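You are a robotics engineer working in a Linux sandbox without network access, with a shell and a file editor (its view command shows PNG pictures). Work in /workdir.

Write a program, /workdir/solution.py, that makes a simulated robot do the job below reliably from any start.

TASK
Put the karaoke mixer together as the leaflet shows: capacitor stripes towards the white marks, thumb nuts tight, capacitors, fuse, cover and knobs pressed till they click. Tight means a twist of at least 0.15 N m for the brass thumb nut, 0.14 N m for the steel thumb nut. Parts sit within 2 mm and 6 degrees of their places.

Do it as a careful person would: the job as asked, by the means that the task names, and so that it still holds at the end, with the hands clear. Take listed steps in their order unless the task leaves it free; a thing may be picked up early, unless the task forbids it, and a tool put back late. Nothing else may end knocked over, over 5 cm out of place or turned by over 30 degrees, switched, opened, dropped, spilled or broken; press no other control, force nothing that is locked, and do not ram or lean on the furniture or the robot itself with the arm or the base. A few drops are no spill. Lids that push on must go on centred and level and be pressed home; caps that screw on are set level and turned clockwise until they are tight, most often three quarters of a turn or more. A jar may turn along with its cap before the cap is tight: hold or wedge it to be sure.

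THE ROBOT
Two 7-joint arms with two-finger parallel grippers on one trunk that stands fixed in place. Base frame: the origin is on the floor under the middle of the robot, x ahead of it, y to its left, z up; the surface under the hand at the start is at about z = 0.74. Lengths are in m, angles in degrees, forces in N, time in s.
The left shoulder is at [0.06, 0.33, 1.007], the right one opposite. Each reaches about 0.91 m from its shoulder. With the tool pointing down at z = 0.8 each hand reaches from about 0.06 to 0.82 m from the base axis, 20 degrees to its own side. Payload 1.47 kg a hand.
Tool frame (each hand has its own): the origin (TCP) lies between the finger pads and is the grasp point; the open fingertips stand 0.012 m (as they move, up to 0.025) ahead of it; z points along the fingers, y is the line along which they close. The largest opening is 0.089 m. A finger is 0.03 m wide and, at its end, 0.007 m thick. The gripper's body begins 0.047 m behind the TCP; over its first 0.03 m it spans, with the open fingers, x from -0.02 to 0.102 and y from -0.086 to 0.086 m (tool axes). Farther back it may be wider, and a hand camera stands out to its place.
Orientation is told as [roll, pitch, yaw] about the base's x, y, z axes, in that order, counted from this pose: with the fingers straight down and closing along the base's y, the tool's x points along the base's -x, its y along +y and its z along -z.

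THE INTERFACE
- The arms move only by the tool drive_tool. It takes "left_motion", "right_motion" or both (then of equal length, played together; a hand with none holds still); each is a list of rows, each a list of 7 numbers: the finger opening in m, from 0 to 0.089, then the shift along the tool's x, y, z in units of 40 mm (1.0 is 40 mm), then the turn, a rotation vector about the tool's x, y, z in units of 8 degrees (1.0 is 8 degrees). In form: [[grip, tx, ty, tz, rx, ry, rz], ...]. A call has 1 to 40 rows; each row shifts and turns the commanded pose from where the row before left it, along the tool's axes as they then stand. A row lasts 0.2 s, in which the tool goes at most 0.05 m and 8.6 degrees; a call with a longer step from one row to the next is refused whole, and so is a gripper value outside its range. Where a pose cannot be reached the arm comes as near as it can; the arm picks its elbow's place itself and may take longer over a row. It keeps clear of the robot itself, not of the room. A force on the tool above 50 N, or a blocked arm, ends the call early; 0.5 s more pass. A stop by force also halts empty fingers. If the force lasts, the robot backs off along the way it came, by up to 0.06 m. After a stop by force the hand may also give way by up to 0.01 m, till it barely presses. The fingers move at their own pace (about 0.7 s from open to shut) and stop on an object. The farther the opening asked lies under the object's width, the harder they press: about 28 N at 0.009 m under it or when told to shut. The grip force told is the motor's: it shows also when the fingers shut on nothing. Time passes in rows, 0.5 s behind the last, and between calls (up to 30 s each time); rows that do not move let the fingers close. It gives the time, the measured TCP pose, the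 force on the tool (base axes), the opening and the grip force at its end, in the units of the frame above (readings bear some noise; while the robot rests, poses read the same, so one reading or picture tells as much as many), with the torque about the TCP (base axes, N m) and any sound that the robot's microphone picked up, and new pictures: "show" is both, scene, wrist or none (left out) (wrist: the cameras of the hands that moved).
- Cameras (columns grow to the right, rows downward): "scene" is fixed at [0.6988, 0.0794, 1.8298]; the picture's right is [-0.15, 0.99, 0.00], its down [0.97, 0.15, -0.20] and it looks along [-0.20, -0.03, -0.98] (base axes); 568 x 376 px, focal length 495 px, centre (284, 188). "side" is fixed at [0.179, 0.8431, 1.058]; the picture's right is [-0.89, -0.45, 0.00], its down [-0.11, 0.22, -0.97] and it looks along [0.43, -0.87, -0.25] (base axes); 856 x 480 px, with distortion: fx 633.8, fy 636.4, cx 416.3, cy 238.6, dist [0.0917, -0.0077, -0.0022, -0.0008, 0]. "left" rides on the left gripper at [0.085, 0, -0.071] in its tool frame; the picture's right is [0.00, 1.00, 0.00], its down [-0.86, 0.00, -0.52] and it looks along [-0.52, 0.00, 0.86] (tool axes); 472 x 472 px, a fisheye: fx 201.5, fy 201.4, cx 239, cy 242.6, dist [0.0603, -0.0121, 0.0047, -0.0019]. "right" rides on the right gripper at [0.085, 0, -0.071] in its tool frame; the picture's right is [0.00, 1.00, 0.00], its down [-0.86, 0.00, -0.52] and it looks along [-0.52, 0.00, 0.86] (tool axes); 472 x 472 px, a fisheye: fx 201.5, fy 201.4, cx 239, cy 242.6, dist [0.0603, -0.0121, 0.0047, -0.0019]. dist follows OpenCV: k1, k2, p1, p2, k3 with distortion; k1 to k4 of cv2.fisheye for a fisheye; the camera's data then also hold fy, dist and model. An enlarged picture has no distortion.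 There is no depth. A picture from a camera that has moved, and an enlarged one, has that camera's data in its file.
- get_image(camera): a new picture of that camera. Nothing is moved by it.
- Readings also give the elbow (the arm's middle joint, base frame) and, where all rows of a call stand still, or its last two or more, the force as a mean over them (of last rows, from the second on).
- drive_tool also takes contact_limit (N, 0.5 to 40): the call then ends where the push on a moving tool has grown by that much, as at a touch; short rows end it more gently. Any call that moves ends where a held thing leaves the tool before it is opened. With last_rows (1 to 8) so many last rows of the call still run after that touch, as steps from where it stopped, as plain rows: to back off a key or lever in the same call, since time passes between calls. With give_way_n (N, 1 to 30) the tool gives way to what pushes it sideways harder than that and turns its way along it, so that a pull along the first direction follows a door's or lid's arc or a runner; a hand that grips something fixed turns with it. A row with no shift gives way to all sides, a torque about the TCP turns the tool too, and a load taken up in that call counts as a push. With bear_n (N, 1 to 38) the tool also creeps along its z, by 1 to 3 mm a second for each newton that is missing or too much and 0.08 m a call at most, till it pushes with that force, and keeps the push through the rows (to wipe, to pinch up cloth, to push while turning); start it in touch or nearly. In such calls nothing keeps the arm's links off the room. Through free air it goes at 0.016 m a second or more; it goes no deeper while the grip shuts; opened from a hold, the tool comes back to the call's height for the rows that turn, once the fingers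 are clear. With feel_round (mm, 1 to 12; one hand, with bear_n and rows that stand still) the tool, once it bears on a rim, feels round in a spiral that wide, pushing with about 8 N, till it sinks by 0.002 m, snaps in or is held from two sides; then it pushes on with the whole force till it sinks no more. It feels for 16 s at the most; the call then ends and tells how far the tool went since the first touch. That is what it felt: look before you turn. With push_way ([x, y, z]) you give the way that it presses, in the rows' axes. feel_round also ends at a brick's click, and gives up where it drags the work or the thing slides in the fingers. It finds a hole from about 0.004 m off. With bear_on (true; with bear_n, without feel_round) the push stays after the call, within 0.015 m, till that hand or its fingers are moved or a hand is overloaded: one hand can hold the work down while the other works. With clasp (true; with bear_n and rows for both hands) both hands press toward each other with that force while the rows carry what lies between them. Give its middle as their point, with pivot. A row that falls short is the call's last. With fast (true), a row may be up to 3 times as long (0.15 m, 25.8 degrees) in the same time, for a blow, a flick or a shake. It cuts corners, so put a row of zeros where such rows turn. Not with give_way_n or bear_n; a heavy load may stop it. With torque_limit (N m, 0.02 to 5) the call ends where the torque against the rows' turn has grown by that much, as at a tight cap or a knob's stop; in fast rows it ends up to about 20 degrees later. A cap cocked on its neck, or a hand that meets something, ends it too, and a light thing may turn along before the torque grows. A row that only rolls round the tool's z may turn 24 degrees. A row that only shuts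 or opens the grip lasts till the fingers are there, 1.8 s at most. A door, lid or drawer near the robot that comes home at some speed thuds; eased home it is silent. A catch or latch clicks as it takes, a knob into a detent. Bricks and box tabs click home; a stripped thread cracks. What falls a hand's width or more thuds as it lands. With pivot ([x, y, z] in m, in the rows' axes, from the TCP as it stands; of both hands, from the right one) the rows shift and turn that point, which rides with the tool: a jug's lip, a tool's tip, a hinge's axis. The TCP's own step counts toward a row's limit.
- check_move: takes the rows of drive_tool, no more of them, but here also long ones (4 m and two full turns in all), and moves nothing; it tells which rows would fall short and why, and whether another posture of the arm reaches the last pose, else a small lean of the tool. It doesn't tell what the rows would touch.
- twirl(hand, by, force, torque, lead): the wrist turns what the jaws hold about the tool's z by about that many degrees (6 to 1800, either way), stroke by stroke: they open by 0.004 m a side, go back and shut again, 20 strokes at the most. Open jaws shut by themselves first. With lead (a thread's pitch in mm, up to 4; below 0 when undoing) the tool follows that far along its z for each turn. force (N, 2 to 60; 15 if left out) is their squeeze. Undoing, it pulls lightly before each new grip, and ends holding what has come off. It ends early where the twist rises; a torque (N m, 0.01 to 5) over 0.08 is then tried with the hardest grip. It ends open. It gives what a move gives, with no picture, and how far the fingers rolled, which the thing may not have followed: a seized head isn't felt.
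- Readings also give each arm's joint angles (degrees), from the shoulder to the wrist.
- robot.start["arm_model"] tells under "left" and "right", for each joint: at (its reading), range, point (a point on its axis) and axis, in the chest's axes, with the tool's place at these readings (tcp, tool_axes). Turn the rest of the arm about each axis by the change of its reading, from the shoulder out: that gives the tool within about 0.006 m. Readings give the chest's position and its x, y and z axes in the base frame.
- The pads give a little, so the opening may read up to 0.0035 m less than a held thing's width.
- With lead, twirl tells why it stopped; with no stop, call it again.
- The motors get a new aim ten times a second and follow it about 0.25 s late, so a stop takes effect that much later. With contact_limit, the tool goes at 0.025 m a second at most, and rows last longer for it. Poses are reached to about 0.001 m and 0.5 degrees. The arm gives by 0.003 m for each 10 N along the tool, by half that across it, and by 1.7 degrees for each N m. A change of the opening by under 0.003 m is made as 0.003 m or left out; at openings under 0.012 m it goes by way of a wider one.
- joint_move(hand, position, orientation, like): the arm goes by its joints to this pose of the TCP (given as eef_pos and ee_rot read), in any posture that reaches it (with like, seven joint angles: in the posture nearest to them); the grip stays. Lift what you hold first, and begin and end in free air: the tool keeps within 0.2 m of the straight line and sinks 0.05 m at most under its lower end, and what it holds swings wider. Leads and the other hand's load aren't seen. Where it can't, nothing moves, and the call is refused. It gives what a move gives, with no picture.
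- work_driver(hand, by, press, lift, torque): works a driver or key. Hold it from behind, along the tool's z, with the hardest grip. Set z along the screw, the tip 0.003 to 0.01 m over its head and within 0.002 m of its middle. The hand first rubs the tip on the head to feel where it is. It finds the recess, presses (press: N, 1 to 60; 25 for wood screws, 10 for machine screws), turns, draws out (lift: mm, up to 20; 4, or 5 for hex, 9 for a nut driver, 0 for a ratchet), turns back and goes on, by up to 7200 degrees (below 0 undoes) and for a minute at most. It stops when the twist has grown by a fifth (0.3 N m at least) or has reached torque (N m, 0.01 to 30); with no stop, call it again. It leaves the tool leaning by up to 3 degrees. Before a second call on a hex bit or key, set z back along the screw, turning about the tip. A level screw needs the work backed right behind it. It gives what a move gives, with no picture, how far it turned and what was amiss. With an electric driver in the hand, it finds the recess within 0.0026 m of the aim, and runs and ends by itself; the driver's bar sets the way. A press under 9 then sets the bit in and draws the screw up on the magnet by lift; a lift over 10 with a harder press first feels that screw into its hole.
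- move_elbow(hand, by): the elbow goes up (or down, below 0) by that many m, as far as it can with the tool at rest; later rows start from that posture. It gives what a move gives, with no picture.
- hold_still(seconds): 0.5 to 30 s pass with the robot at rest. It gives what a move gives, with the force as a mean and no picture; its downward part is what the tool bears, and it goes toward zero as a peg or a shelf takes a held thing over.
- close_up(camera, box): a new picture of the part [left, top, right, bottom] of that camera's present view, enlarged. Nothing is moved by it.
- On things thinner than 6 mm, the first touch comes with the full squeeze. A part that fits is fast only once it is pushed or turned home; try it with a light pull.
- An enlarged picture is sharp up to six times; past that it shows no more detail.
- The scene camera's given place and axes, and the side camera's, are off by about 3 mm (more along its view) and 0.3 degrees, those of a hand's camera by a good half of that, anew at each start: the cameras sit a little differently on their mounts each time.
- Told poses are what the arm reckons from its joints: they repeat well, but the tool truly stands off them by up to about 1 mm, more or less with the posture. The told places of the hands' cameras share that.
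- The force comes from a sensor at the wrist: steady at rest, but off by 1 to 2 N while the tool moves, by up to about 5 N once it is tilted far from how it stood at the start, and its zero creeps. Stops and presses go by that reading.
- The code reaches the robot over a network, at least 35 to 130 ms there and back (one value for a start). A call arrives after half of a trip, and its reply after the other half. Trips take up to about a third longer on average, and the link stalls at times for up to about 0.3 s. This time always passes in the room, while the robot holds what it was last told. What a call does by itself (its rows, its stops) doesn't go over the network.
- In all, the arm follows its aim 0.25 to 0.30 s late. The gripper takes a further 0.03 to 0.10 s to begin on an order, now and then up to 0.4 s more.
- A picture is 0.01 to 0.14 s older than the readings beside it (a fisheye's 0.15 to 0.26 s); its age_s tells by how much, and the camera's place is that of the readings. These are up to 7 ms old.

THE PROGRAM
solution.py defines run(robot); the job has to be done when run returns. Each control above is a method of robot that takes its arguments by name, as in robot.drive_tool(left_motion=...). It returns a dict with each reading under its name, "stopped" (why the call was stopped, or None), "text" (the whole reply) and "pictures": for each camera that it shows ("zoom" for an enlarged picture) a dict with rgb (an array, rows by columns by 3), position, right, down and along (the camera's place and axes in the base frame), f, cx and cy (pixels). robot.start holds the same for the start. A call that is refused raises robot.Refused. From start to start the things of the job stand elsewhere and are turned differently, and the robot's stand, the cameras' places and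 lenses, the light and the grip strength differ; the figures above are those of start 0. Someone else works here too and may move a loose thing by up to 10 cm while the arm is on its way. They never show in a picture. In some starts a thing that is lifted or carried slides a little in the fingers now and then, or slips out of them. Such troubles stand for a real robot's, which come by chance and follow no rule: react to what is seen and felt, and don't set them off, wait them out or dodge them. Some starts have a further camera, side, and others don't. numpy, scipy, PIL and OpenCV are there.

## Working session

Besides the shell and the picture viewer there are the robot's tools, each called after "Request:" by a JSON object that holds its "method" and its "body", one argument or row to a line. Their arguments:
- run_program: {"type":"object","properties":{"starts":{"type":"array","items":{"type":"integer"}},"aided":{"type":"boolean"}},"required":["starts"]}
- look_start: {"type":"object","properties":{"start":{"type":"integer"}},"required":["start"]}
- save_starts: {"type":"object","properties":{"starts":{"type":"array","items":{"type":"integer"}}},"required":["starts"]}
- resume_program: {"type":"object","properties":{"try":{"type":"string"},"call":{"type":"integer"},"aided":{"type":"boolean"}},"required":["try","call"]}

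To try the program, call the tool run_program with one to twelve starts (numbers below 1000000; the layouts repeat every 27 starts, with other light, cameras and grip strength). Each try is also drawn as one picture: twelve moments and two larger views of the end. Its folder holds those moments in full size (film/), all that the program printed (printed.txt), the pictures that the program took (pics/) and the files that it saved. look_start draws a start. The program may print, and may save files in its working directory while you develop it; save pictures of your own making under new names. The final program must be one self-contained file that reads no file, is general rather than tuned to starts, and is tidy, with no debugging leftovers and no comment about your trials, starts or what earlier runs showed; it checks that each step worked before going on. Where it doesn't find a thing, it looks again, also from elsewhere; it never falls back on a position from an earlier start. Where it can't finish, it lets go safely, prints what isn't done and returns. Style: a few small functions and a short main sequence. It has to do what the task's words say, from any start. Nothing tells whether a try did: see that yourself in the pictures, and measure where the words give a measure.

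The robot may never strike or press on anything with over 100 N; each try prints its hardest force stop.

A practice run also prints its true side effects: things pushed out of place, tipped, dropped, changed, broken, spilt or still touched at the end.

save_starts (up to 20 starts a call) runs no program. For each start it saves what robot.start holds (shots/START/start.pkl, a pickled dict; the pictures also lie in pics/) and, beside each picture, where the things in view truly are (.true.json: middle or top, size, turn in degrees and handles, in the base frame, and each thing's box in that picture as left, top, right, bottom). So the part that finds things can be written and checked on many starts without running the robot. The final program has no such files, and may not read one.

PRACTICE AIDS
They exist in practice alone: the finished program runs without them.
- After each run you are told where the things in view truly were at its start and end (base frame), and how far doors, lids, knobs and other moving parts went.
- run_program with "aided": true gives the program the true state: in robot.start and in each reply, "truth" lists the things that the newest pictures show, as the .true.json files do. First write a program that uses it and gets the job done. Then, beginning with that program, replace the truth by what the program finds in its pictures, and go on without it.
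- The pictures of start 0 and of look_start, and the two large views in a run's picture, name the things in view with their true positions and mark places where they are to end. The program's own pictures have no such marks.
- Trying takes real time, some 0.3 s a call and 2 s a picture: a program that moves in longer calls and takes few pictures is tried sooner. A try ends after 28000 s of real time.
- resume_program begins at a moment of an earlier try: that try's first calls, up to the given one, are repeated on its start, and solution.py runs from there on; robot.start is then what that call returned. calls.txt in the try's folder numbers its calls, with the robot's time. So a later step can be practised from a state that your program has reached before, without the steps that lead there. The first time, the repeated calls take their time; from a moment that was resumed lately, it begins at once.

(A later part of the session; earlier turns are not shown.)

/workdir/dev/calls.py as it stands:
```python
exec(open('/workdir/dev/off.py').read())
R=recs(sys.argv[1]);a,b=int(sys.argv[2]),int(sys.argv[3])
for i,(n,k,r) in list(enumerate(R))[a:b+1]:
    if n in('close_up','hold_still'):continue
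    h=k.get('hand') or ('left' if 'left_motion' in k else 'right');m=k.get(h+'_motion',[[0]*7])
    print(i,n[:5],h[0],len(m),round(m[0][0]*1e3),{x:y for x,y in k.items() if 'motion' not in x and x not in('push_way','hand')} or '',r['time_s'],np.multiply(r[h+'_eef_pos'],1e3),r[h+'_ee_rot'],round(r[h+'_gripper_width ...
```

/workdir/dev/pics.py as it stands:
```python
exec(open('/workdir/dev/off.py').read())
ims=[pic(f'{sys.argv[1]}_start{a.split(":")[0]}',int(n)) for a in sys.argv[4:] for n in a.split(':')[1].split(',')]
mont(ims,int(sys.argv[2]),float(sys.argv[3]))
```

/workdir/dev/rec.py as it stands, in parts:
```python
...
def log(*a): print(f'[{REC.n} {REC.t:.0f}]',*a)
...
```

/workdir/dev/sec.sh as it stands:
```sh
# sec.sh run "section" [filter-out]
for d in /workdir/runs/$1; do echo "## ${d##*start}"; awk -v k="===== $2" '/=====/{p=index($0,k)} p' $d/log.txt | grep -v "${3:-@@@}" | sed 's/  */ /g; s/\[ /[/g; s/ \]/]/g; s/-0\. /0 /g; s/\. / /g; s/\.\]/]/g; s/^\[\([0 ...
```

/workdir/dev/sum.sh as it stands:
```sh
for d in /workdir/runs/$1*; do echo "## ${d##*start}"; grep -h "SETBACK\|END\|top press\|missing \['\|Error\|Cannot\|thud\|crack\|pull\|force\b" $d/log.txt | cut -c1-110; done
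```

Request:
{"method": "run_program", "body": {
  "starts": [166,169,170,171,175,176,179,180,181,183,184,188],
  "aided": true
}}

```text
start 166: the program ran to its end; ended at 1229 s after 542 calls; force stops 0; side effects: none; picture: runs/022_start166/film.png
truly, at the start (base frame, m): mixer chassis middle [0.628, -0.105, 0.764], turned -89.0 degrees; ring transformer middle [0.845, 0.203, 0.752], turned -92.0 degrees; clamp disc middle [0.699, 0.24, 0.743], turned 32.0 degrees; black heat sink middle [0.668, -0.493, 0.758], turned 88.0 degrees; brown tone board middle [0.585, 0.331, 0.754], turned 118.0 degrees; radio module middle [0.572, -0.286, 0.748], turned 101.0 degrees; blue face plate middle [0.76, 0.07, 0.753], turned -90.0 degrees; brass thumb nut middle [0.71, 0.357, 0.745], turned -103.0 degrees; blue capacitor middle [0.669, -0.299, 0.756], turned 115.0 degrees; blue capacitor middle [0.532, -0.227, 0.756], turned -29.0 degrees; red fuse middle [0.633, -0.405, 0.743], turned 98.0 degrees; steel thumb nut middle [0.672, 0.047, 0.745], turned 178.0 degrees; steel thumb nut middle [0.581, 0.068, 0.745], turned -27.0 degrees; black knob middle [0.62, -0.254, 0.748], turned -14.0 degrees; black knob middle [0.51, -0.023, 0.748], turned 44.0 degrees; black knob middle [0.616, -0.349, 0.748], turned 108.0 degrees
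truly, at the end (base frame, m): mixer chassis middle [0.628, -0.104, 0.764], turned -89.0 degrees; ring transformer middle [0.66, -0.023, 0.759], turned -121.0 degrees; clamp disc middle [0.66, -0.023, 0.774], turned 34.0 degrees; black heat sink middle [0.663, -0.185, 0.769], turned -89.0 degrees; brown tone board middle [0.594, -0.105, 0.771], turned -89.0 degrees; radio module middle [0.593, -0.043, 0.766], turned -89.0 degrees; blue face plate middle [0.595, -0.105, 0.76], turned -89.0 degrees; brass thumb nut middle [0.66, -0.023, 0.783], turned -115.0 degrees; blue capacitor middle [0.661, -0.078, 0.767], turned -88.0 degrees; blue capacitor middle [0.661, -0.112, 0.767], turned -91.0 degrees; red fuse middle [0.661, -0.145, 0.764], turned 90.0 degrees; steel thumb nut middle [0.596, -0.205, 0.779], turned 140.0 degrees; steel thumb nut middle [0.594, -0.004, 0.779], turned 51.0 degrees; black knob middle [0.595, -0.141, 0.783], turned 75.0 degrees; black knob middle [0.594, -0.085, 0.783], turned 123.0 degrees; black knob middle [0.594, -0.113, 0.783], turned -157.0 degrees

start 169: the program ran to its end; ended at 1130 s after 493 calls; force stops 1, the hardest at 50 N; side effects: none; picture: runs/022_start169/film.png
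truly, at the start (base frame, m): mixer chassis middle [0.534, -0.123, 0.764], turned -84.0 degrees; ring transformer middle [0.533, 0.329, 0.752], turned 158.0 degrees; clamp disc middle [0.746, 0.284, 0.743], turned -176.0 degrees; black heat sink middle [0.544, -0.447, 0.758], turned -33.0 degrees; brown tone board middle [0.444, 0.155, 0.754], turned -91.0 degrees; radio module middle [0.57, -0.29, 0.748], turned 64.0 degrees; blue face plate middle [0.703, 0.167, 0.753], turned 9.0 degrees; brass thumb nut middle [0.418, -0.082, 0.745], turned 129.0 degrees; blue capacitor middle [0.478, -0.311, 0.756], turned -167.0 degrees; blue capacitor middle [0.686, -0.41, 0.756], turned -28.0 degrees; red fuse middle [0.431, -0.518, 0.743], turned 81.0 degrees; steel thumb nut middle [0.413, -0.026, 0.745], turned -162.0 degrees; steel thumb nut middle [0.51, 0.192, 0.745], turned -168.0 degrees; black knob middle [0.534, -0.39, 0.748], turned -117.0 degrees; black knob middle [0.46, -0.463, 0.748], turned -179.0 degrees; black knob middle [0.58, -0.376, 0.748], turned -149.0 degrees
truly, at the end (base frame, m): mixer chassis middle [0.532, -0.123, 0.764], turned -85.0 degrees; ring transformer middle [0.558, -0.04, 0.759], turned 162.0 degrees; clamp disc middle [0.558, -0.04, 0.774], turned -174.0 degrees; black heat sink middle [0.572, -0.202, 0.769], turned 95.0 degrees; brown tone board middle [0.499, -0.127, 0.771], turned -85.0 degrees; radio module middle [0.492, -0.065, 0.766], turned -85.0 degrees; blue face plate middle [0.5, -0.127, 0.76], turned -85.0 degrees; brass thumb nut middle [0.558, -0.04, 0.783], turned 78.0 degrees; blue capacitor middle [0.566, -0.128, 0.767], turned -84.0 degrees; blue capacitor middle [0.563, -0.094, 0.767], turned -85.0 degrees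; red fuse middle [0.569, -0.161, 0.764], turned 95.0 degrees; steel thumb nut middle [0.49, -0.026, 0.779], turned -143.0 degrees; steel thumb nut middle [0.509, -0.227, 0.779], turned 48.0 degrees; black knob middle [0.499, -0.134, 0.783], turned -81.0 degrees; black knob middle [0.497, -0.107, 0.783], turned 156.0 degrees; black knob middle [0.502, -0.162, 0.783], turned -147.0 degrees

start 170: the program ran to its end; ended at 1185 s after 529 calls; force stops 0; side effects: none; picture: runs/022_start170/film.png
truly, at the start (base frame, m): mixer chassis middle [0.623, 0.038, 0.764], turned -91.0 degrees; ring transformer middle [0.662, 0.4, 0.752], turned 92.0 degrees; clamp disc middle [0.795, 0.484, 0.743], turned 167.0 degrees; black heat sink middle [0.578, -0.165, 0.758], turned 150.0 degrees; brown tone board middle [0.542, 0.308, 0.754], turned -89.0 degrees; radio module middle [0.633, -0.234, 0.748], turned -125.0 degrees; blue face plate middle [0.74, 0.185, 0.753], turned -87.0 degrees; brass thumb nut middle [0.595, 0.205, 0.745], turned 5.0 degrees; blue capacitor middle [0.598, -0.353, 0.756], turned -30.0 degrees; blue capacitor middle [0.655, -0.313, 0.756], turned 102.0 degrees; red fuse middle [0.51, 0.036, 0.743], turned 123.0 degrees; steel thumb nut middle [0.641, 0.242, 0.745], turned 144.0 degrees; steel thumb nut middle [0.805, 0.268, 0.745], turned -62.0 degrees; black knob middle [0.531, -0.35, 0.748], turned -162.0 degrees; black knob middle [0.645, -0.146, 0.748], turned -158.0 degrees; black knob middle [0.596, -0.316, 0.748], turned -2.0 degrees
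truly, at the end (base frame, m): mixer chassis middle [0.622, 0.038, 0.764], turned -91.0 degrees; ring transformer middle [0.656, 0.119, 0.759], turned -164.0 degrees; clamp disc middle [0.655, 0.119, 0.774], turned -134.0 degrees; black heat sink middle [0.654, -0.044, 0.769], turned 89.0 degrees; brown tone board middle [0.588, 0.038, 0.771], turned -91.0 degrees; radio module middle [0.589, 0.1, 0.766], turned -91.0 degrees; blue face plate middle [0.589, 0.038, 0.76], turned -91.0 degrees; brass thumb nut middle [0.656, 0.119, 0.783], turned 76.0 degrees; blue capacitor middle [0.655, 0.064, 0.767], turned -90.0 degrees; blue capacitor middle [0.655, 0.03, 0.767], turned -90.0 degrees; red fuse middle [0.654, -0.003, 0.764], turned 90.0 degrees; steel thumb nut middle [0.588, -0.063, 0.779], turned -28.0 degrees; steel thumb nut middle [0.59, 0.139, 0.779], turned -2.0 degrees; black knob middle [0.589, 0.058, 0.783], turned 171.0 degrees; black knob middle [0.588, 0.002, 0.783], turned -158.0 degrees; black knob middle [0.588, 0.03, 0.783], turned 23.0 degrees

start 171: the program ran to its end; ended at 1330 s after 585 calls; force stops 0; side effects: none; picture: runs/022_start171/film.png
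truly, at the start (base frame, m): mixer chassis middle [0.696, -0.031, 0.764], turned -90.0 degrees; ring transformer middle [0.696, 0.188, 0.752], turned 11.0 degrees; clamp disc middle [0.83, 0.296, 0.743], turned 124.0 degrees; black heat sink middle [0.607, -0.239, 0.758], turned -161.0 degrees; brown tone board middle [0.622, 0.264, 0.754], turned -89.0 degrees; radio module middle [0.753, -0.4, 0.748], turned 137.0 degrees; blue face plate middle [0.81, 0.12, 0.753], turned -90.0 degrees; brass thumb nut middle [0.724, 0.396, 0.745], turned 135.0 degrees; blue capacitor middle [0.65, -0.353, 0.756], turned -61.0 degrees; blue capacitor middle [0.707, -0.187, 0.756], turned 134.0 degrees; red fuse middle [0.687, -0.284, 0.743], turned 73.0 degrees; steel thumb nut middle [0.565, 0.311, 0.745], turned -128.0 degrees; steel thumb nut middle [0.732, 0.453, 0.745], turned 64.0 degrees; black knob middle [0.694, -0.236, 0.748], turned 26.0 degrees; black knob middle [0.56, 0.088, 0.748], turned 59.0 degrees; black knob middle [0.598, -0.02, 0.748], turned -98.0 degrees
truly, at the end (base frame, m): mixer chassis middle [0.682, 0.006, 0.764], turned -82.0 degrees; ring transformer middle [0.703, 0.091, 0.759], turned 124.0 degrees; clamp disc middle [0.703, 0.091, 0.774], turned 100.0 degrees; black heat sink middle [0.726, -0.07, 0.769], turned -82.0 degrees; brown tone board middle [0.649, 0.002, 0.771], turned -82.0 degrees; radio module middle [0.641, 0.064, 0.766], turned -82.0 degrees; blue face plate middle [0.649, 0.001, 0.76], turned -82.0 degrees; brass thumb nut middle [0.703, 0.091, 0.783], turned 109.0 degrees; blue capacitor middle [0.711, 0.037, 0.767], turned -82.0 degrees; blue capacitor middle [0.716, 0.003, 0.767], turned -88.0 degrees; red fuse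 middle [0.72, -0.03, 0.764], turned 98.0 degrees; steel thumb nut middle [0.635, 0.102, 0.779], turned -140.0 degrees; steel thumb nut middle [0.664, -0.098, 0.779], turned -65.0 degrees; black knob middle [0.654, -0.033, 0.783], turned -13.0 degrees; black knob middle [0.65, -0.006, 0.783], turned 26.0 degrees; black knob middle [0.647, 0.022, 0.783], turned -164.0 degrees

start 175: the program ran to its end; ended at 1127 s after 503 calls; force stops 0; side effects: none; picture: runs/022_start175/film.png
truly, at the start (base frame, m): mixer chassis middle [0.541, 0.006, 0.764], turned -86.0 degrees; ring transformer middle [0.751, 0.29, 0.752], turned -71.0 degrees; clamp disc middle [0.554, 0.184, 0.743], turned -176.0 degrees; black heat sink middle [0.655, -0.376, 0.758], turned 125.0 degrees; brown tone board middle [0.506, 0.337, 0.754], turned -59.0 degrees; radio module middle [0.429, -0.053, 0.748], turned -10.0 degrees; blue face plate middle [0.66, 0.12, 0.753], turned -90.0 degrees; brass thumb nut middle [0.629, 0.308, 0.745], turned 0.0 degrees; blue capacitor middle [0.578, -0.148, 0.756], turned 67.0 degrees; blue capacitor middle [0.688, -0.427, 0.756], turned 115.0 degrees; red fuse middle [0.543, -0.314, 0.743], turned 133.0 degrees; steel thumb nut middle [0.495, 0.172, 0.745], turned 56.0 degrees; steel thumb nut middle [0.421, 0.13, 0.745], turned 71.0 degrees; black knob middle [0.509, -0.188, 0.748], turned 135.0 degrees; black knob middle [0.51, -0.24, 0.748], turned -26.0 degrees; black knob middle [0.605, -0.308, 0.748], turned 101.0 degrees
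truly, at the end (base frame, m): mixer chassis middle [0.542, 0.005, 0.764], turned -86.0 degrees; ring transformer middle [0.571, 0.088, 0.759], turned 38.0 degrees; clamp disc middle [0.57, 0.088, 0.774], turned 23.0 degrees; black heat sink middle [0.58, -0.075, 0.769], turned 93.0 degrees; brown tone board middle [0.508, 0.002, 0.771], turned -86.0 degrees; radio module middle [0.505, 0.064, 0.766], turned -87.0 degrees; blue face plate middle [0.51, 0.002, 0.76], turned -86.0 degrees; brass thumb nut middle [0.57, 0.088, 0.783], turned -17.0 degrees; blue capacitor middle [0.575, -0.001, 0.767], turned -86.0 degrees; blue capacitor middle [0.573, 0.033, 0.767], turned -87.0 degrees; red fuse middle [0.578, -0.034, 0.764], turned 94.0 degrees; steel thumb nut middle [0.515, -0.098, 0.779], turned 24.0 degrees; steel thumb nut middle [0.503, 0.104, 0.779], turned -44.0 degrees; black knob middle [0.511, -0.034, 0.783], turned 139.0 degrees; black knob middle [0.509, -0.006, 0.783], turned 10.0 degrees; black knob middle [0.507, 0.022, 0.783], turned 79.0 degrees

start 176: the program ran to its end; ended at 1347 s after 622 calls; force stops 0; side effects: none; picture: runs/022_start176/film.png
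truly, at the start (base frame, m): mixer chassis middle [0.595, -0.115, 0.764], turned 110.0 degrees; ring transformer middle [0.663, 0.057, 0.752], turned -93.0 degrees; clamp disc middle [0.655, 0.165, 0.743], turned -90.0 degrees; black heat sink middle [0.713, -0.454, 0.758], turned -180.0 degrees; brown tone board middle [0.538, 0.207, 0.754], turned -93.0 degrees; radio module middle [0.57, -0.412, 0.748], turned -68.0 degrees; blue face plate middle [0.748, 0.155, 0.753], turned -83.0 degrees; brass thumb nut middle [0.84, 0.231, 0.745], turned -151.0 degrees; blue capacitor middle [0.629, -0.383, 0.756], turned -86.0 degrees; blue capacitor middle [0.608, -0.322, 0.756], turned 71.0 degrees; red fuse middle [0.698, -0.513, 0.743], turned 145.0 degrees; steel thumb nut middle [0.904, 0.194, 0.745], turned 166.0 degrees; steel thumb nut middle [0.681, 0.306, 0.745], turned -34.0 degrees; black knob middle [0.646, -0.292, 0.748], turned 89.0 degrees; black knob middle [0.511, -0.395, 0.748], turned 12.0 degrees; black knob middle [0.746, -0.021, 0.748], turned -94.0 degrees
truly, at the end (base frame, m): mixer chassis middle [0.596, -0.116, 0.764], turned 110.0 degrees; ring transformer middle [0.593, -0.203, 0.759], turned -103.0 degrees; clamp disc middle [0.592, -0.203, 0.774], turned -112.0 degrees; black heat sink middle [0.537, -0.051, 0.769], turned -70.0 degrees; brown tone board middle [0.626, -0.105, 0.771], turned 110.0 degrees; radio module middle [0.648, -0.162, 0.766], turned 110.0 degrees; blue face plate middle [0.627, -0.103, 0.76], turned 110.0 degrees; brass thumb nut middle [0.593, -0.203, 0.783], turned 178.0 degrees; blue capacitor middle [0.562, -0.12, 0.767], turned 111.0 degrees; blue capacitor middle [0.574, -0.152, 0.767], turned 112.0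 degrees; red fuse middle [0.55, -0.089, 0.764], turned 111.0 degrees; steel thumb nut middle [0.662, -0.199, 0.779], turned 144.0 degrees; steel thumb nut middle [0.591, -0.01, 0.779], turned 46.0 degrees; black knob middle [0.613, -0.071, 0.783], turned 90.0 degrees; black knob middle [0.623, -0.097, 0.783], turned -136.0 degrees; black knob middle [0.633, -0.124, 0.783], turned -39.0 degrees

start 179: the program ran to its end; ended at 807 s after 429 calls; force stops 0; side effects: none; picture: runs/022_start179/film.png
truly, at the start (base frame, m): mixer chassis middle [0.525, -0.07, 0.764], turned -90.0 degrees; ring transformer middle [0.569, 0.102, 0.752], turned -135.0 degrees; clamp disc middle [0.415, 0.044, 0.743], turned 146.0 degrees; black heat sink middle [0.65, -0.403, 0.758], turned 96.0 degrees; brown tone board middle [0.445, 0.23, 0.754], turned -87.0 degrees; radio module middle [0.558, -0.412, 0.748], turned 117.0 degrees; blue face plate middle [0.66, 0.07, 0.753], turned -90.0 degrees; brass thumb nut middle [0.522, 0.186, 0.745], turned 155.0 degrees; blue capacitor middle [0.525, -0.255, 0.756], turned 109.0 degrees; blue capacitor middle [0.595, -0.251, 0.756], turned -25.0 degrees; red fuse middle [0.717, -0.367, 0.743], turned 141.0 degrees; steel thumb nut middle [0.56, 0.307, 0.745], turned -136.0 degrees; steel thumb nut middle [0.631, 0.262, 0.745], turned 65.0 degrees; black knob middle [0.578, -0.315, 0.748], turned 145.0 degrees; black knob middle [0.431, -0.437, 0.748], turned -3.0 degrees; black knob middle [0.418, -0.204, 0.748], turned -163.0 degrees
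truly, at the end (base frame, m): mixer chassis middle [0.525, -0.07, 0.764], turned -90.0 degrees; ring transformer middle [0.557, 0.011, 0.759], turned -119.0 degrees; clamp disc middle [0.558, 0.011, 0.774], turned 147.0 degrees; black heat sink middle [0.65, -0.403, 0.758], turned 96.0 degrees; brown tone board middle [0.445, 0.23, 0.754], turned -87.0 degrees; radio module middle [0.558, -0.412, 0.748], turned 117.0 degrees; blue face plate middle [0.66, 0.07, 0.753], turned -90.0 degrees; brass thumb nut middle [0.558, 0.011, 0.783], turned -45.0 degrees; blue capacitor middle [0.558, -0.07, 0.768], turned -92.0 degrees; blue capacitor middle [0.558, -0.044, 0.767], turned -90.0 degrees; red fuse middle [0.717, -0.367, 0.743], turned 141.0 degrees; steel thumb nut middle [0.56, 0.307, 0.745], turned -136.0 degrees; steel thumb nut middle [0.631, 0.262, 0.745], turned 65.0 degrees; black knob middle [0.578, -0.315, 0.748], turned 145.0 degrees; black knob middle [0.431, -0.437, 0.748], turned -3.0 degrees; black knob middle [0.418, -0.204, 0.748], turned -163.0 degrees

start 180: the program ran to its end; ended at 562 s after 283 calls; force stops 0; side effects: ma fuse on the floor; picture: runs/022_start180/film.png
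truly, at the start (base frame, m): mixer chassis middle [0.592, -0.038, 0.764], turned -90.0 degrees; ring transformer middle [0.543, 0.163, 0.752], turned -158.0 degrees; clamp disc middle [0.705, 0.347, 0.743], turned -97.0 degrees; black heat sink middle [0.516, -0.248, 0.758], turned 101.0 degrees; brown tone board middle [0.537, 0.337, 0.754], turned 81.0 degrees; radio module middle [0.581, -0.332, 0.748], turned -178.0 degrees; blue face plate middle [0.71, 0.07, 0.753], turned -90.0 degrees; brass thumb nut middle [0.684, 0.272, 0.745], turned 95.0 degrees; blue capacitor middle [0.689, -0.417, 0.756], turned 83.0 degrees; blue capacitor middle [0.516, -0.435, 0.756], turned -74.0 degrees; red fuse middle [0.846, -0.312, 0.743], turned 54.0 degrees; steel thumb nut middle [0.476, 0.183, 0.745], turned -92.0 degrees; steel thumb nut middle [0.474, 0.097, 0.745], turned 38.0 degrees; black knob middle [0.49, -0.062, 0.748], turned -55.0 degrees; black knob middle [0.652, -0.413, 0.748], turned -103.0 degrees; black knob middle [0.64, -0.196, 0.748], turned 65.0 degrees
truly, at the end (base frame, m): mixer chassis middle [0.593, -0.037, 0.764], turned -90.0 degrees; ring transformer middle [0.626, 0.043, 0.759], turned -142.0 degrees; clamp disc middle [0.626, 0.043, 0.774], turned -97.0 degrees; black heat sink middle [0.516, -0.248, 0.758], turned 101.0 degrees; brown tone board middle [0.537, 0.337, 0.754], turned 81.0 degrees; radio module middle [0.581, -0.332, 0.748], turned -178.0 degrees; blue face plate middle [0.71, 0.07, 0.753], turned -90.0 degrees; brass thumb nut middle [0.626, 0.044, 0.783], turned 73.0 degrees; blue capacitor middle [0.626, -0.011, 0.767], turned -91.0 degrees; blue capacitor middle [0.626, -0.045, 0.767], turned -90.0 degrees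; steel thumb nut middle [0.476, 0.183, 0.745], turned -92.0 degrees; steel thumb nut middle [0.474, 0.097, 0.745], turned 38.0 degrees; black knob middle [0.49, -0.062, 0.748], turned -55.0 degrees; black knob middle [0.652, -0.413, 0.748], turned -103.0 degrees; black knob middle [0.64, -0.196, 0.748], turned 65.0 degrees; large volume knob middle [0.614, -0.27, 0.748], turned 99.0 degrees

start 181: the program ran to its end; ended at 1236 s after 580 calls; force stops 0; side effects: none; picture: runs/022_start181/film.png
truly, at the start (base frame, m): mixer chassis middle [0.575, -0.07, 0.764], turned -90.0 degrees; ring transformer middle [0.782, 0.241, 0.752], turned 168.0 degrees; clamp disc middle [0.612, 0.136, 0.743], turned 10.0 degrees; black heat sink middle [0.526, -0.272, 0.758], turned -146.0 degrees; brown tone board middle [0.523, 0.208, 0.754], turned -88.0 degrees; radio module middle [0.614, -0.276, 0.748], turned 74.0 degrees; blue face plate middle [0.71, 0.07, 0.753], turned -90.0 degrees; brass thumb nut middle [0.478, 0.045, 0.745], turned -160.0 degrees; blue capacitor middle [0.664, -0.379, 0.756], turned 16.0 degrees; blue capacitor middle [0.604, -0.473, 0.756], turned -165.0 degrees; red fuse middle [0.662, -0.121, 0.743], turned -18.0 degrees; steel thumb nut middle [0.453, 0.179, 0.745], turned -14.0 degrees; steel thumb nut middle [0.673, 0.243, 0.745], turned 126.0 degrees; black knob middle [0.603, 0.087, 0.748], turned -168.0 degrees; black knob middle [0.769, -0.376, 0.748], turned 28.0 degrees; black knob middle [0.6, -0.402, 0.748], turned 90.0 degrees
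truly, at the end (base frame, m): mixer chassis middle [0.576, -0.069, 0.764], turned -90.0 degrees; ring transformer middle [0.61, 0.011, 0.759], turned 153.0 degrees; clamp disc middle [0.61, 0.011, 0.774], turned 10.0 degrees; black heat sink middle [0.609, -0.152, 0.769], turned 90.0 degrees; brown tone board middle [0.543, -0.069, 0.771], turned -90.0 degrees; radio module middle [0.543, -0.007, 0.766], turned -90.0 degrees; blue face plate middle [0.543, -0.069, 0.76], turned -90.0 degrees; brass thumb nut middle [0.609, 0.012, 0.783], turned -178.0 degrees; blue capacitor middle [0.609, -0.043, 0.767], turned -92.0 degrees; blue capacitor middle [0.609, -0.077, 0.767], turned -98.0 degrees; red fuse middle [0.609, -0.11, 0.764], turned -90.0 degrees; steel thumb nut middle [0.543, 0.032, 0.779], turned 2.0 degrees; steel thumb nut middle [0.543, -0.17, 0.779], turned 149.0 degrees; black knob middle [0.543, -0.049, 0.783], turned -89.0 degrees; black knob middle [0.543, -0.105, 0.783], turned 114.0 degrees; black knob middle [0.543, -0.077, 0.783], turned 45.0 degrees

start 183: the program ran to its end; ended at 293 s after 180 calls; force stops 0; side effects: none; picture: runs/022_start183/film.png
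truly, at the start (base frame, m): mixer chassis middle [0.686, -0.136, 0.764], turned -91.0 degrees; ring transformer middle [0.709, 0.067, 0.752], turned 178.0 degrees; clamp disc middle [0.725, 0.235, 0.743], turned -115.0 degrees; black heat sink middle [0.708, -0.356, 0.758], turned 1.0 degrees; brown tone board middle [0.584, 0.172, 0.754], turned -93.0 degrees; radio module middle [0.581, -0.14, 0.748], turned -66.0 degrees; blue face plate middle [0.804, -0.012, 0.753], turned -88.0 degrees; brass thumb nut middle [0.905, 0.166, 0.745], turned 14.0 degrees; blue capacitor middle [0.635, -0.355, 0.756], turned -165.0 degrees; blue capacitor middle [0.875, -0.384, 0.756], turned 72.0 degrees; red fuse middle [0.749, -0.402, 0.743], turned 19.0 degrees; steel thumb nut middle [0.754, 0.142, 0.745], turned -61.0 degrees; steel thumb nut middle [0.733, 0.297, 0.745], turned -1.0 degrees; black knob middle [0.636, -0.29, 0.748], turned -109.0 degrees; black knob middle [0.567, -0.355, 0.748], turned -85.0 degrees; black knob middle [0.716, -0.294, 0.748], turned 122.0 degrees
truly, at the end (base frame, m): mixer chassis middle [0.68, -0.142, 0.764], turned -84.0 degrees; ring transformer middle [0.705, -0.058, 0.759], turned 141.0 degrees; clamp disc middle [0.705, -0.058, 0.775], turned -141.0 degrees; black heat sink middle [0.708, -0.356, 0.758], turned 1.0 degrees; brown tone board middle [0.584, 0.172, 0.754], turned -93.0 degrees; radio module middle [0.581, -0.14, 0.748], turned -66.0 degrees; blue face plate middle [0.804, -0.012, 0.753], turned -88.0 degrees; brass thumb nut middle [0.556, 0.0, 0.745], turned 77.0 degrees; blue capacitor middle [0.635, -0.355, 0.756], turned -165.0 degrees; blue capacitor middle [0.875, -0.384, 0.756], turned 72.0 degrees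; red fuse middle [0.749, -0.402, 0.743], turned 19.0 degrees; steel thumb nut middle [0.754, 0.142, 0.745], turned -61.0 degrees; steel thumb nut middle [0.733, 0.297, 0.745], turned -1.0 degrees; black knob middle [0.636, -0.29, 0.748], turned -109.0 degrees; black knob middle [0.567, -0.355, 0.748], turned -85.0 degrees; black knob middle [0.716, -0.294, 0.748], turned 122.0 degrees

start 184: the program ran to its end; ended at 1470 s after 610 calls; force stops 0; side effects: none; picture: runs/022_start184/film.png
truly, at the start (base frame, m): mixer chassis middle [0.683, 0.048, 0.764], turned -90.0 degrees; ring transformer middle [0.872, 0.343, 0.752], turned 147.0 degrees; clamp disc middle [0.566, 0.125, 0.743], turned 16.0 degrees; black heat sink middle [0.854, -0.346, 0.758], turned 104.0 degrees; brown tone board middle [0.621, 0.294, 0.754], turned -90.0 degrees; radio module middle [0.716, -0.188, 0.748], turned 7.0 degrees; blue face plate middle [0.81, 0.145, 0.753], turned -91.0 degrees; brass thumb nut middle [0.678, 0.468, 0.745], turned 136.0 degrees; blue capacitor middle [0.661, -0.23, 0.756], turned 115.0 degrees; blue capacitor middle [0.586, -0.313, 0.756], turned 90.0 degrees; red fuse middle [0.566, 0.061, 0.743], turned -80.0 degrees; steel thumb nut middle [0.767, 0.36, 0.745], turned -57.0 degrees; steel thumb nut middle [0.555, 0.338, 0.745], turned 154.0 degrees; black knob middle [0.573, -0.045, 0.748], turned -62.0 degrees; black knob middle [0.75, -0.108, 0.748], turned -180.0 degrees; black knob middle [0.763, -0.355, 0.748], turned 40.0 degrees
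truly, at the end (base frame, m): mixer chassis middle [0.683, 0.049, 0.764], turned -90.0 degrees; ring transformer middle [0.717, 0.13, 0.759], turned 132.0 degrees; clamp disc middle [0.716, 0.131, 0.774], turned 15.0 degrees; black heat sink middle [0.716, -0.033, 0.769], turned 90.0 degrees; brown tone board middle [0.649, 0.049, 0.771], turned -90.0 degrees; radio module middle [0.649, 0.112, 0.766], turned -91.0 degrees; blue face plate middle [0.651, 0.05, 0.76], turned -90.0 degrees; brass thumb nut middle [0.716, 0.13, 0.783], turned 24.0 degrees; blue capacitor middle [0.716, 0.075, 0.767], turned -90.0 degrees; blue capacitor middle [0.716, 0.041, 0.767], turned -90.0 degrees; red fuse middle [0.716, 0.008, 0.764], turned 90.0 degrees; steel thumb nut middle [0.65, -0.052, 0.779], turned -61.0 degrees; steel thumb nut middle [0.65, 0.15, 0.779], turned 140.0 degrees; black knob middle [0.649, 0.041, 0.783], turned -20.0 degrees; black knob middle [0.649, 0.069, 0.783], turned -153.0 degrees; black knob middle [0.649, 0.013, 0.783], turned 127.0 degrees

start 188: the program ran to its end; ended at 1140 s after 509 calls; force stops 0; side effects: none; picture: runs/022_start188/film.png
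truly, at the start (base frame, m): mixer chassis middle [0.639, 0.034, 0.764], turned -87.0 degrees; ring transformer middle [0.874, 0.321, 0.752], turned 154.0 degrees; clamp disc middle [0.536, 0.198, 0.743], turned -49.0 degrees; black heat sink middle [0.575, -0.133, 0.758], turned -48.0 degrees; brown tone board middle [0.697, 0.426, 0.754], turned -97.0 degrees; radio module middle [0.567, -0.198, 0.748], turned -84.0 degrees; blue face plate middle [0.76, 0.17, 0.753], turned -90.0 degrees; brass thumb nut middle [0.541, 0.28, 0.745], turned -133.0 degrees; blue capacitor middle [0.557, -0.332, 0.756], turned -100.0 degrees; blue capacitor middle [0.523, 0.015, 0.756], turned 154.0 degrees; red fuse middle [0.531, 0.064, 0.743], turned -65.0 degrees; steel thumb nut middle [0.6, 0.191, 0.745], turned -92.0 degrees; steel thumb nut middle [0.682, 0.197, 0.745], turned -79.0 degrees; black knob middle [0.684, -0.215, 0.748], turned -132.0 degrees; black knob middle [0.625, -0.212, 0.748], turned -136.0 degrees; black knob middle [0.537, -0.086, 0.748], turned -100.0 degrees
truly, at the end (base frame, m): mixer chassis middle [0.639, 0.034, 0.764], turned -87.0 degrees; ring transformer middle [0.668, 0.116, 0.759], turned 126.0 degrees; clamp disc middle [0.668, 0.116, 0.774], turned -61.0 degrees; black heat sink middle [0.676, -0.046, 0.769], turned -87.0 degrees; brown tone board middle [0.605, 0.032, 0.771], turned -87.0 degrees; radio module middle [0.602, 0.094, 0.766], turned -87.0 degrees; blue face plate middle [0.606, 0.032, 0.76], turned -87.0 degrees; brass thumb nut middle [0.667, 0.116, 0.783], turned -145.0 degrees; blue capacitor middle [0.672, 0.028, 0.767], turned -88.0 degrees; blue capacitor middle [0.67, 0.062, 0.767], turned -88.0 degrees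; red fuse middle [0.674, -0.005, 0.764], turned 93.0 degrees; steel thumb nut middle [0.601, 0.133, 0.779], turned -45.0 degrees; steel thumb nut middle [0.611, -0.069, 0.779], turned -120.0 degrees; black knob middle [0.605, 0.024, 0.783], turned -172.0 degrees; black knob middle [0.607, -0.004, 0.783], turned -132.0 degrees; black knob middle [0.604, 0.052, 0.783], turned 34.0 degrees
```

```bash
cd /workdir; sh dev/sum.sh 022 | sed 's/SETBACK //' | tr '\n' ' ' | sed 's/##/\n##/g; s/  */ /g' | cut -c1-700; echo; sh dev/sec.sh '022_start1[78]1' "capac" "elbow\|plan\|before\|eased\|mixer\|at pick\|bore\|heard\|lowered" | awk '/=====/{c++} c%2==0' | head -24
```

```text
## 166 [138 392] the fingers did not close on it [147 408] the capacitor is not where it was seen [259 556] the tone board left the fingers [542 1229] END 0 
## 169 [187 449] > drive_tool heard: snap|stopped in row 4 (right hand): the force on the tool passed its limit at [253 529] it has slid in the fingers [493 1130] END 0 
## 170 [62 138] it has slid in the fingers [80 163] it has slid in the fingers [529 1185] END 0 
## 171 [56 130] pull [-14. 42. 0.] 4.617980900901779 [60 138] pulled [ 0.7 -1.9 0.5] [0.6, -1.8, 0.1] [311 687] it has slid in the fingers [585 1330] END 0 
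## 175 [63 138] it has slid in the fingers [503 1127] END 0 
## 176 [104 192] the fingers did not close on it [112 204] the brass thumb nut is not where it was seen [226 524] it has slid in the fingers [244 553] it has slid in the fingers [407 788] it has slid in the fingers [622 1347] END 0 
## 179 [145 390] it has slid in the fingers [190 465] it has slid in the fingers [216 508] the mixer is not where it was seen [240 547] the mixer is not where it was seen [265 586] the mixer is not where it was seen [290 625] the mixer is not where it was seen [314 663] the mixer is not where it was seen [348 718] top press 0 2.500017154985244 [349 720] it does not click [427 802] no capacitor is to be seen Cannot go on: no capacitor is to be seen [429 807] END 13 
## 180 [190 457] > drive_tool heard: thud [198 476] the fuse is not where it was seen [280 557] no fuse is to be seen Cannot go on: no fuse is to be seen [283 562] END 12 
## 181 [125 351] the capacitor is not where it was seen [354 664] the fingers did not close on it [362 676] the steel thumb nut is not where it was seen [580 1236] END 0 
## 183 [55 125] pull [-7. -7. 0.] 5.639143726215096 [59 132] pulled [-0.3 0.6 -0. ] [-1.1, -0.7, 0.5] [79 158] it has slid in the fingers [146 261] the left hand did not get to its place [148 263] the left hand did not get to its place [150 265] the left hand did not get to its place [152 267] the left hand did not get to its place [154 269] the left hand did not get to its place [156 271] the left hand did not get to its place [158 273] the left hand did not get to its place [160 275] the left hand did not get to its place [162 277] the left hand did not get to its place Cannot go on: the left hand did not get to its place [164 279] the left hand did not get to its place [166 280] the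 left 
## 184 [118 215] the brass thumb nut left the fingers [575 1415] the left hand did not get to its place [610 1470] END 0 
## 188 [56 126] the fingers did not close on it [65 140] the transformer is not where it was seen [509 1140] END 0 

## 171
187 ===== capacitor 
192 inspect capacitor 0.78 [-1 0.1 -0] 0.0
195 gripped 17.5 18
197 at grip 0 [0.2 0 0] [0.1 0 -1] 0.51 17.5
202 in hand 0 [-0.2 0 0] [0.8 0 -5.9] 0.41 17.5
207 SUNK 1 [0.1 1 -2]
214 CHECK capacitor 0 [0.1 0.1 0] [0 0 -6] 0.73
## 181
125 ===== capacitor 
130 inspect capacitor 0.84 [0.9 -0.8 -0] -1.0
133 gripped 17.9 18
135 at grip 0 [-0.1 0 0] [0 0 -1] 0.72 17.9
140 in hand 0 [0 0 -0] [0 0 0] 0.52 17.9
145 SUNK 1 [0 1 -6.6]
152 CHECK capacitor 0 [0 0 -0] [-0.1 0 -2] 0.76
```

```bash
cd /workdir && cat > dev/rng.sh <<'X'
# rng.sh run a b [filter-out]
grep -v "elbow\|found\|${4:-@@@}" /workdir/runs/$1/log.txt | awk -F'[[ ]' -v a=$2 -v b=$3 '($2>=a&&$2<=b)' | sed 's/  */ /g; s/\[ /[/g; s/ \]/]/g; s/-0\. /0 /g; s/\. / /g; s/\.\]/]/g; s/^\[\([0-9]*\) [0-9]*\]/\1/' | cut -c1-130
X
sh dev/rng.sh 022_start181 153 182 "before\|eased"; echo;  sh dev/rng.sh 022_start179 135 216 "before\|eased\|plan\|at pick\|lowered"; sh dev/rng.sh 022_start179 330 349 "before\|eased\|plan\|at pick"; grep -h -B1 "has slid" runs/022*/log.txt | grep "in hand"| sed 's/  */ /g'
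```

```text
180 plan right 1.7 direct yaw -163 -90 lean [0 -0] 27

135 inspect capacitor 0.78 [-0.1 -0.2 -0] 1.0
138 gripped 17.6 18
140 at grip 0 [0.3 0 -0] [0 0 0] 0.47 17.6
145 in hand 0 [2 0 0] [0 0 -3] 0.54 17.6
145 SETBACK it has slid in the fingers
150 ===== capacitor 
154 inspect capacitor 0.69 [-2.2 -0.3 0] 0.0
157 gripped 17.6 18
159 at grip 0 [-0.6 0 -0] [0 0 1] 0.53 17.6
164 in hand 0 [0.6 0 -0] [0 0 2] 0.64 17.6
164 mixer 0.32 [1.7 1.8 0] 0.3
167 > drive_tool heard: snap
168 bore 26 {} [557.8 -42.7 786.3] [-4.2, 3.4, 26.0]
169 SUNK 1 [-0.5 -0.3 -5.3]
175 mixer 0.36 [-0.1 0 0] -0.1
175 CHECK capacitor 0 [0 -0.2 0.2] [0.1 0 0] 0.67
175 ===== capacitor 
180 inspect capacitor 0.79 [-0.2 -0.6 -0] -0.0
183 gripped 18.1 18
185 at grip 0 [-0.1 0 0] [0 0 -0] 0.69 18.1
190 in hand 0 [2 0 0] [0 0 -0] 0.54 18.1
190 SETBACK it has slid in the fingers
196 ===== capacitor 
200 inspect capacitor 0.73 [2.2 1.2 0] -0.0
203 gripped 18.1 18
205 at grip 0 [-0.7 0 -0] [0 0 1] 0.57 18.1
210 in hand 0 [-0.4 0 -0] [0 0 0] 0.56 18.1
210 mixer 0.29 [-0.1 0.1 0] -0.5
216 SETBACK the mixer is not where it was seen
332 in hand 0 [0.3 0 -0] [0 0 1] 0.56 18.1
332 mixer 0.3 [1.7 1.6 0] 0.1
334 lowered [0.2 -0.1 4.5]
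336 bore 26 {} [557.9 -75.5 783.5] [-4.7, 6.4, 26.1]
337 SUNK 0 [-0.8 3.5 -10]
339 bore 26 {} [557.5 -74.9 783.2] [-3.3, 8.4, 27.3]
345 lowered [0.7 0 3.3]
347 bore 34 {} [563.5 -74.3 808.7] [-3.7, 8.2, 36.1]
348 top press 0 2.500017154985244
349 SETBACK it does not click
349 ===== capacitor 
[253 529] in hand 0 [-1.8 0. -0. ] [ 0. -0. 0.] 0.57 24.0
[62 138] in hand 0 [-1.8 -0. -0. ] [ 0. -0. 0.] 0.56 46.8
[80 163] in hand 0 [-2.5 0. 0. ] [ 0. -0. -0.] 0.56 46.8
[311 687] in hand 0 [-2.2 0. 0. ] [ 0. 0. -0.] 0.66 24.0
[63 138] in hand 0 [-5.7 0. -0. ] [-0. -0. 0.] 0.55 47.7
[226 524] in hand 0 [-1.7 0. 0. ] [-0. -0. 0.] 0.48 18.8
[244 553] in hand 0 [-1.7 0. 0. ] [-0. -0. 0.] 0.47 18.8
[407 788] in hand 0 [1.8 0. 0. ] [0. 0. 0.] 0.66 18.4
[145 390] in hand 0 [2. 0. 0.] [-0. 0. -3.] 0.54 17.6
[190 465] in hand 0 [ 2. -0. 0.] [ 0. -0. -0.] 0.54 18.1
[79 158] in hand 0 [-2.5 -0. 0. ] [-0. 0. 0.] 0.54 46.8
```

```bash
cd /workdir && grep -h "calibrated" runs/022*/log.txt | sed 's/  */ /g' | cut -d' ' -f4- | paste - - ; for d in runs/022*; do echo -n "${d##*start}: "; grep "] mixer" $d/log.txt | awk '{print $4}' | sort | sed -n '1,3p;12p;$p' | tr '\n' ' '; done; echo; sh dev/rng.sh 022_start181 182 210 "before\|eased"; sh dev/rng.sh 022_start180 178 198;  sh dev/rng.sh 022_start183 128 148; python3 dev/calls.py 022_start183 138 148 j; python3 dev/calls.py 022_start180 185 191; python3 dev/calls.py 022_start169 185 189
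```

```text
right [-0.4 0.2 -2.6] [-0.1 -0. -0. ] [ 628.5 -104.7 740. ] [0.66, 0.7, 0.61]	left [ 0.3 -0.4 1.7] [ 0.1 0. -0. ] [ 628.8 -104.4 740. ] [0.71, 0.72, 0.66]
right [0.5 0.3 0.5] [0. 0. 0.] [ 534.1 -122.3 740. ] [0.7, 0.75, 0.65]	left [-1. -0.1 -3.2] [ 0. -0.1 -0. ] [ 534.1 -123.4 740. ] [0.72, 0.74, 0.69]
right [ 0.1 0.4 -0.8] [-0. 0. 0.] [622.9 37.2 740. ] [0.72, 0.74, 0.65]	left [ 0.2 -0.5 2.5] [-0. -0. -0.] [623. 38. 740.] [0.72, 0.76, 0.67]
right [-0.6 -0.9 3.9] [ 0. -0. -0.] [696.8 -31.7 740. ] [0.69, 0.72, 0.63]	left [-1.3 -1. -1.4] [-0. -0. 0.] [695.6 -32.5 740. ] [0.68, 0.74, 0.69]
right [ 0.6 -0.1 3.3] [-0. 0.1 0. ] [542. 5.6 740. ] [0.71, 0.75, 0.66]	left [ 1.2 -0. -0.8] [ 0.1 0. -0. ] [540.9 6.3 740. ] [0.72, 0.75, 0.66]
right [ 0.7 -0.3 -1.1] [0.1 0.1 0. ] [ 596.6 -115.1 740. ] [0.73, 0.67, 0.65]	left [ 0.6 0.2 -0.5] [0. 0. 0.] [ 595.4 -115.8 740. ] [0.72, 0.68, 0.71]
right [ 0.3 1.1 -3.5] [-0. 0. 0.] [524.1 -69.6 740. ] [0.72, 0.74, 0.62]	left [-0.1 -0.1 2.6] [-0.1 0. 0. ] [526.3 -69.6 740. ] [0.61, 0.64, 0.57]
right [-1.6 -1.5 -0.8] [ 0.1 -0.1 -0. ] [593.2 -37.4 740. ] [0.7, 0.76, 0.62]	left [-0.6 -1.2 -0.5] [ 0. -0.1 -0. ] [592.2 -37.5 740. ] [0.7, 0.72, 0.65]
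right [-1.9 -0.2 -0.8] [-0. 0. 0.] [574.8 -70.6 740. ] [0.71, 0.75, 0.62]	left [ 1.8 -0.9 -0.3] [ 0. 0. -0.] [575.1 -71.1 740. ] [0.72, 0.74, 0.69]
right [ 1.8 -2.7 -1.8] [-0. 0. -0.] [ 687.9 -135. 740. ] [0.64, 0.72, 0.6]	left [ 0.8 -0.5 3.4] [-0. 0.1 0. ] [ 687. -136.4 740. ] [0.57, 0.68, 0.42]
right [ 1.2 -0.4 4.2] [-0. 0.1 0.1] [681.5 48.2 740. ] [0.66, 0.74, 0.65]	left [-0.4 1.3 3.7] [-0.1 0. 0. ] [682.4 48.2 740. ] [0.72, 0.75, 0.65]
right [-0.9 0.2 1.3] [-0. 0.1 0.1] [639.5 34.7 740. ] [0.72, 0.72, 0.63]	left [ 0.4 -1.1 3.9] [-0. -0.1 -0. ] [639.3 33.4 740. ] [0.7, 0.75, 0.61]
166: 0.39 0.39 0.39 0.45 0.56 169: 0.38 0.44 0.44 0.47 0.57 170: 0.36 0.4 0.4 0.45 0.59 171: 0.4 0.42 0.45 0.48 0.57 175: 0.37 0.44 0.45 0.48 0.57 176: 0.41 0.41 0.41 0.45 0.57 179: 0.27 0.28 0.28 0.39 0.41 180: 0.5 0.5 0.52 0.56 181: 0.38 0.39 0.41 0.46 0.63 183: 0.38 0.4 0.4 0.45 184: 0.32 0.4 0.4 0.44 0.55 188: 0.38 0.39 0.43 0.45 0.54 
183 inspect capacitor 0.73 [-0.1 -1.6 -0] -2.0
183 plan right 0.7 direct yaw -165 -90 lean [0 0] 27
185 at pick [-0.1 0.6 0]
186 gripped 17.9 18
188 at grip 0 [-0.1 0 0] [0 0 -8] 0.55 17.9
194 in hand 0 [-0.7 0 0] [0 0 0] 0.5 17.9
194 mixer 0.51 [0.8 -0.1 0] -0.1
196 lowered [-0.2 0.5 7.8]
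197 > drive_tool heard: snap
198 bore 26 {} [608 -76.3 783.5] [-7.2, -2.6, 28.2]
199 SUNK 1 [-0.8 0.9 -6.6]
205 mixer 0.52 [-0.1 0.1 -0] -0.0
205 CHECK capacitor 0 [0 0.1 0] [0 0 -8] 0.7
209 mixer 0.53 [-0.6 0.1 -0] 0.1
209 CHECK capacitor 0 [0 0 0.5] [0 0 -7] 0.77
209 ===== fuse 
209 plan right 57.9 [590 140 742.8] yaw 162 -90 lean [-1.2 -3.8] 28
178 mixer 0.54 [0.1 0.2 -0] -0.0
178 CHECK capacitor 0 [0 0 0.4] [0 0 -0] 0.7
178 ===== fuse 
178 plan right 53.6 [450 -35 742.8] yaw -125 -30 lean [48.9 -34.8] 28
182 inspect fuse 0.9 [-0.4 -0.1 -0] -0.6
182 plan right 52.4 [450 -35 742.8] yaw -126 -30 lean [48.5 -35.3] 28
184 at pick [0 -0.5 1.2]
185 gripped 18.8 19
189 lowered [-0.6 0.7 10.1]
190 > drive_tool heard: thud
191 plan right 12.0 direct yaw 150 90 lean [-32 -55.4] 28
195 inspect fuse 0.28 [6.1 -1.2 -0] 0.5
198 SETBACK the fuse is not where it was seen
198 ===== fuse 
132 mixer 0.38 [-0.2 -0.7 0] -0.0
132 CHECK clamp disc 0 [-0.2 -0.2 1.5] [0 0 -0] 0.62
132 ===== brass thumb nut 
132 plan left 95.1 [555 0 740] yaw 135 -165 lean [-45.3 -45.3] 34
135 inspect brass thumb nut 0.75 [-1.8 1.3 0] 0.0
135 plan left 80.8 [555 0 740] yaw 135 -165 lean [-45.3 -45.3] 34
137 at pick [0.1 0.3 -0.1]
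138 gripped 23.1 25
142 lowered [0.8 0.5 10.3]
144 plan right 5.8 direct yaw -45 -160 lean [0 0] 34
146 > drive_tool left hand out of reach, approached as far as the arm can: row 17 (row 17: joint 7 at its end (1 is at the shou
146 SETBACK the left hand did not get to its place
146 ===== brass thumb nut 
146 plan right 5.8 direct yaw -45 -160 lean [0 0] 34
148 > drive_tool left hand out of reach, approached as far as the arm can: row 1 (row 1: joint 7 at its end (1 is at the should
148 SETBACK the left hand did not get to its place
148 ===== brass thumb nut 
148 plan right 5.8 direct yaw -45 -160 lean [0 0] 34
138 drive l 1 14  238.3 [892.2 178.5 766.5] [0.5, 63.7, 135.4] 23.1 27.5 [-16  93  63  45  -3  17 -77]
139 drive l 6 14  240.1 [892.7 177.7 826.2] [0.6, 63.7, 135.5] 23.1 27.8 [-19  85  60  53  -3  16 -71]
140 move_ l 1 0 {'by': 0.2} 241.7 [892.8 177.8 826.6] [0.4, 63.7, 135.3] 23.1 27.2 [-10  75  36  50  43  21 -94]
141 drive l 33 14  249.0 [538.8  -3.4 801.5] [0.0, 63.9, -165.1] 23.1 27.9 [ 27  69  43  93  62 -88 -39]
142 drive l 17 14 {'contact_limit': 4} 252.4 [539.2  -4.  766.8] [0.0, 63.9, -165.2] 23.1 27.5 [ 38  68  27  91  70 -79 -32]
143 drive l 1 31  253.3 [539.2  -4.1 766.7] [0.5, 64.3, -164.7] 31.2 0.0 [ 38  68  27  91  69 -79 -31]
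144 drive l 5 31  254.9 [538.7  -4.9 824.3] [0.5, 64.3, -164.7] 31.2 0.1 [ 37  59  30  95  73 -79 -36]
145 move_ l 1 0 {'by': 0.2} 256.2 [538.8  -4.6 823.5] [0.5, 64.4, -164.7] 31.2 0.1 [ 49  55  14  96  82 -69 -33]
146 drive l 27 31  261.0 [448.5 269.6 906.6] [-22.4, -2.6, 98.8] 31.2 0.2 [ -52   63  103  135   96  -84 -175]
147 move_ l 1 0 {'by': 0.2} 262.1 [448.6 269.3 906.5] [-22.5, -2.7, 98.9] 31.2 0.1 [ -52   63  103  135   95  -84 -175]
148 drive l 11 31  263.0 [448.2 270.2 906.1] [-22.3, -2.7, 98.5] 31.2 0.1 [ -51   68  104  135   93  -88 -175]
185 drive r 1 8  442.9 [ 840.6 -320.4  765.3] [-0.1, 60.0, -126.2] 18.8 27.5 [-1.5, 1.6, 3.9]
186 drive r 5 8  444.5 [ 840.5 -320.4  822.8] [-0.2, 59.9, -126.3] 18.8 28.6 [-0.3, 1.8, 0.2]
187 move_ r 1 0 {'by': 0.2} 445.9 [ 840.8 -320.6  824. ] [-0.3, 59.6, -126.3] 18.8 28.1 [-0.1, 1.8, 0.2]
188 drive r 28 8  452.2 [451.1 -33.6 800. ] [0.2, 60.1, -30.1] 18.8 27.6 [-1.3, 0.6, -0.3]
189 drive r 17 8 {'contact_limit': 4} 455.6 [449.6 -34.4 765.4] [0.1, 60.1, -30.1] 18.8 28.2 [-0.9, 0.9, 0.4]
190 drive r 1 27  456.6 [449.6 -34.4 765.3] [0.1, 60.1, -30.1] 26.8 0.1 [-1.0, 0.9, -0.1]
191 drive r 5 27  458.2 [449.6 -34.1 824.7] [0.1, 60.1, -30.1] 26.8 0.0 [-1.2, 0.8, -0.3]
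185 drive r 5 8 {'contact_limit': 4} 445.9 [ 574.9 -183.3  792.9] [-0.1, -26.0, 96.1] 18.9 27.8 [-0.7, 0.3, 0.7]
186 drive r 5 8 {'bear_n': 13.0} 447.6 [ 574.9 -183.7  792. ] [-0.5, -26.6, 96.1] 18.9 27.7 [-4.9, -1.9, 15.2]
187 drive r 10 8 {'bear_n': 26} 448.9 [ 574.  -184.   786.1] [-0.5, -26.6, 96.0] 18.9 27.8 [-0.2, 0.7, -0.4]
188 drive r 4 8 {'bear_n': 1} 450.4 [ 574.  -184.   786.1] [-0.5, -26.6, 96.0] 18.9 27.9 [-1.1, 0.4, 2.0]
189 drive r 1 27  451.5 [ 573.9 -184.   784.9] [-0.5, -26.6, 96.0] 26.9 0.1 [-0.8, -0.1, -0.4]
```

```bash
cd /workdir && python3 dev/pics.py 022 4 0.8 181:188,193 171:197,201 179:185,189,210 175:58,62 176:221,225 170:61 2>&1 | tail -1; grep -h "at grip\|in hand" runs/022_start175/log.txt | head -2; grep -h "at grip\|in hand" runs/022_start176/log.txt | awk -F'[[ ]' '($2>=215&&$2<=227)'
```

```text
KeyError: 'zoom'
[57 128] at grip 0 [ 2.7 -0.   0. ] [-0. -0. -0.] 0.59 47.7
[63 138] in hand 0 [-5.7  0.  -0. ] [-0. -0.  0.] 0.55 47.7
[220 514] at grip 0 [0. 0. 0.] [-0. -0.  0.] 0.78 18.8
[226 524] in hand 0 [-1.7  0.   0. ] [-0. -0.  0.] 0.48 18.8
```

```bash
cd /workdir && python3 dev/pics.py 022 4 0.75 181:188,193 171:197,201 179:185,189,210 175:57,62 176:220,225 170:61 2>&1 | tail -1
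```

```text
(no output)
```

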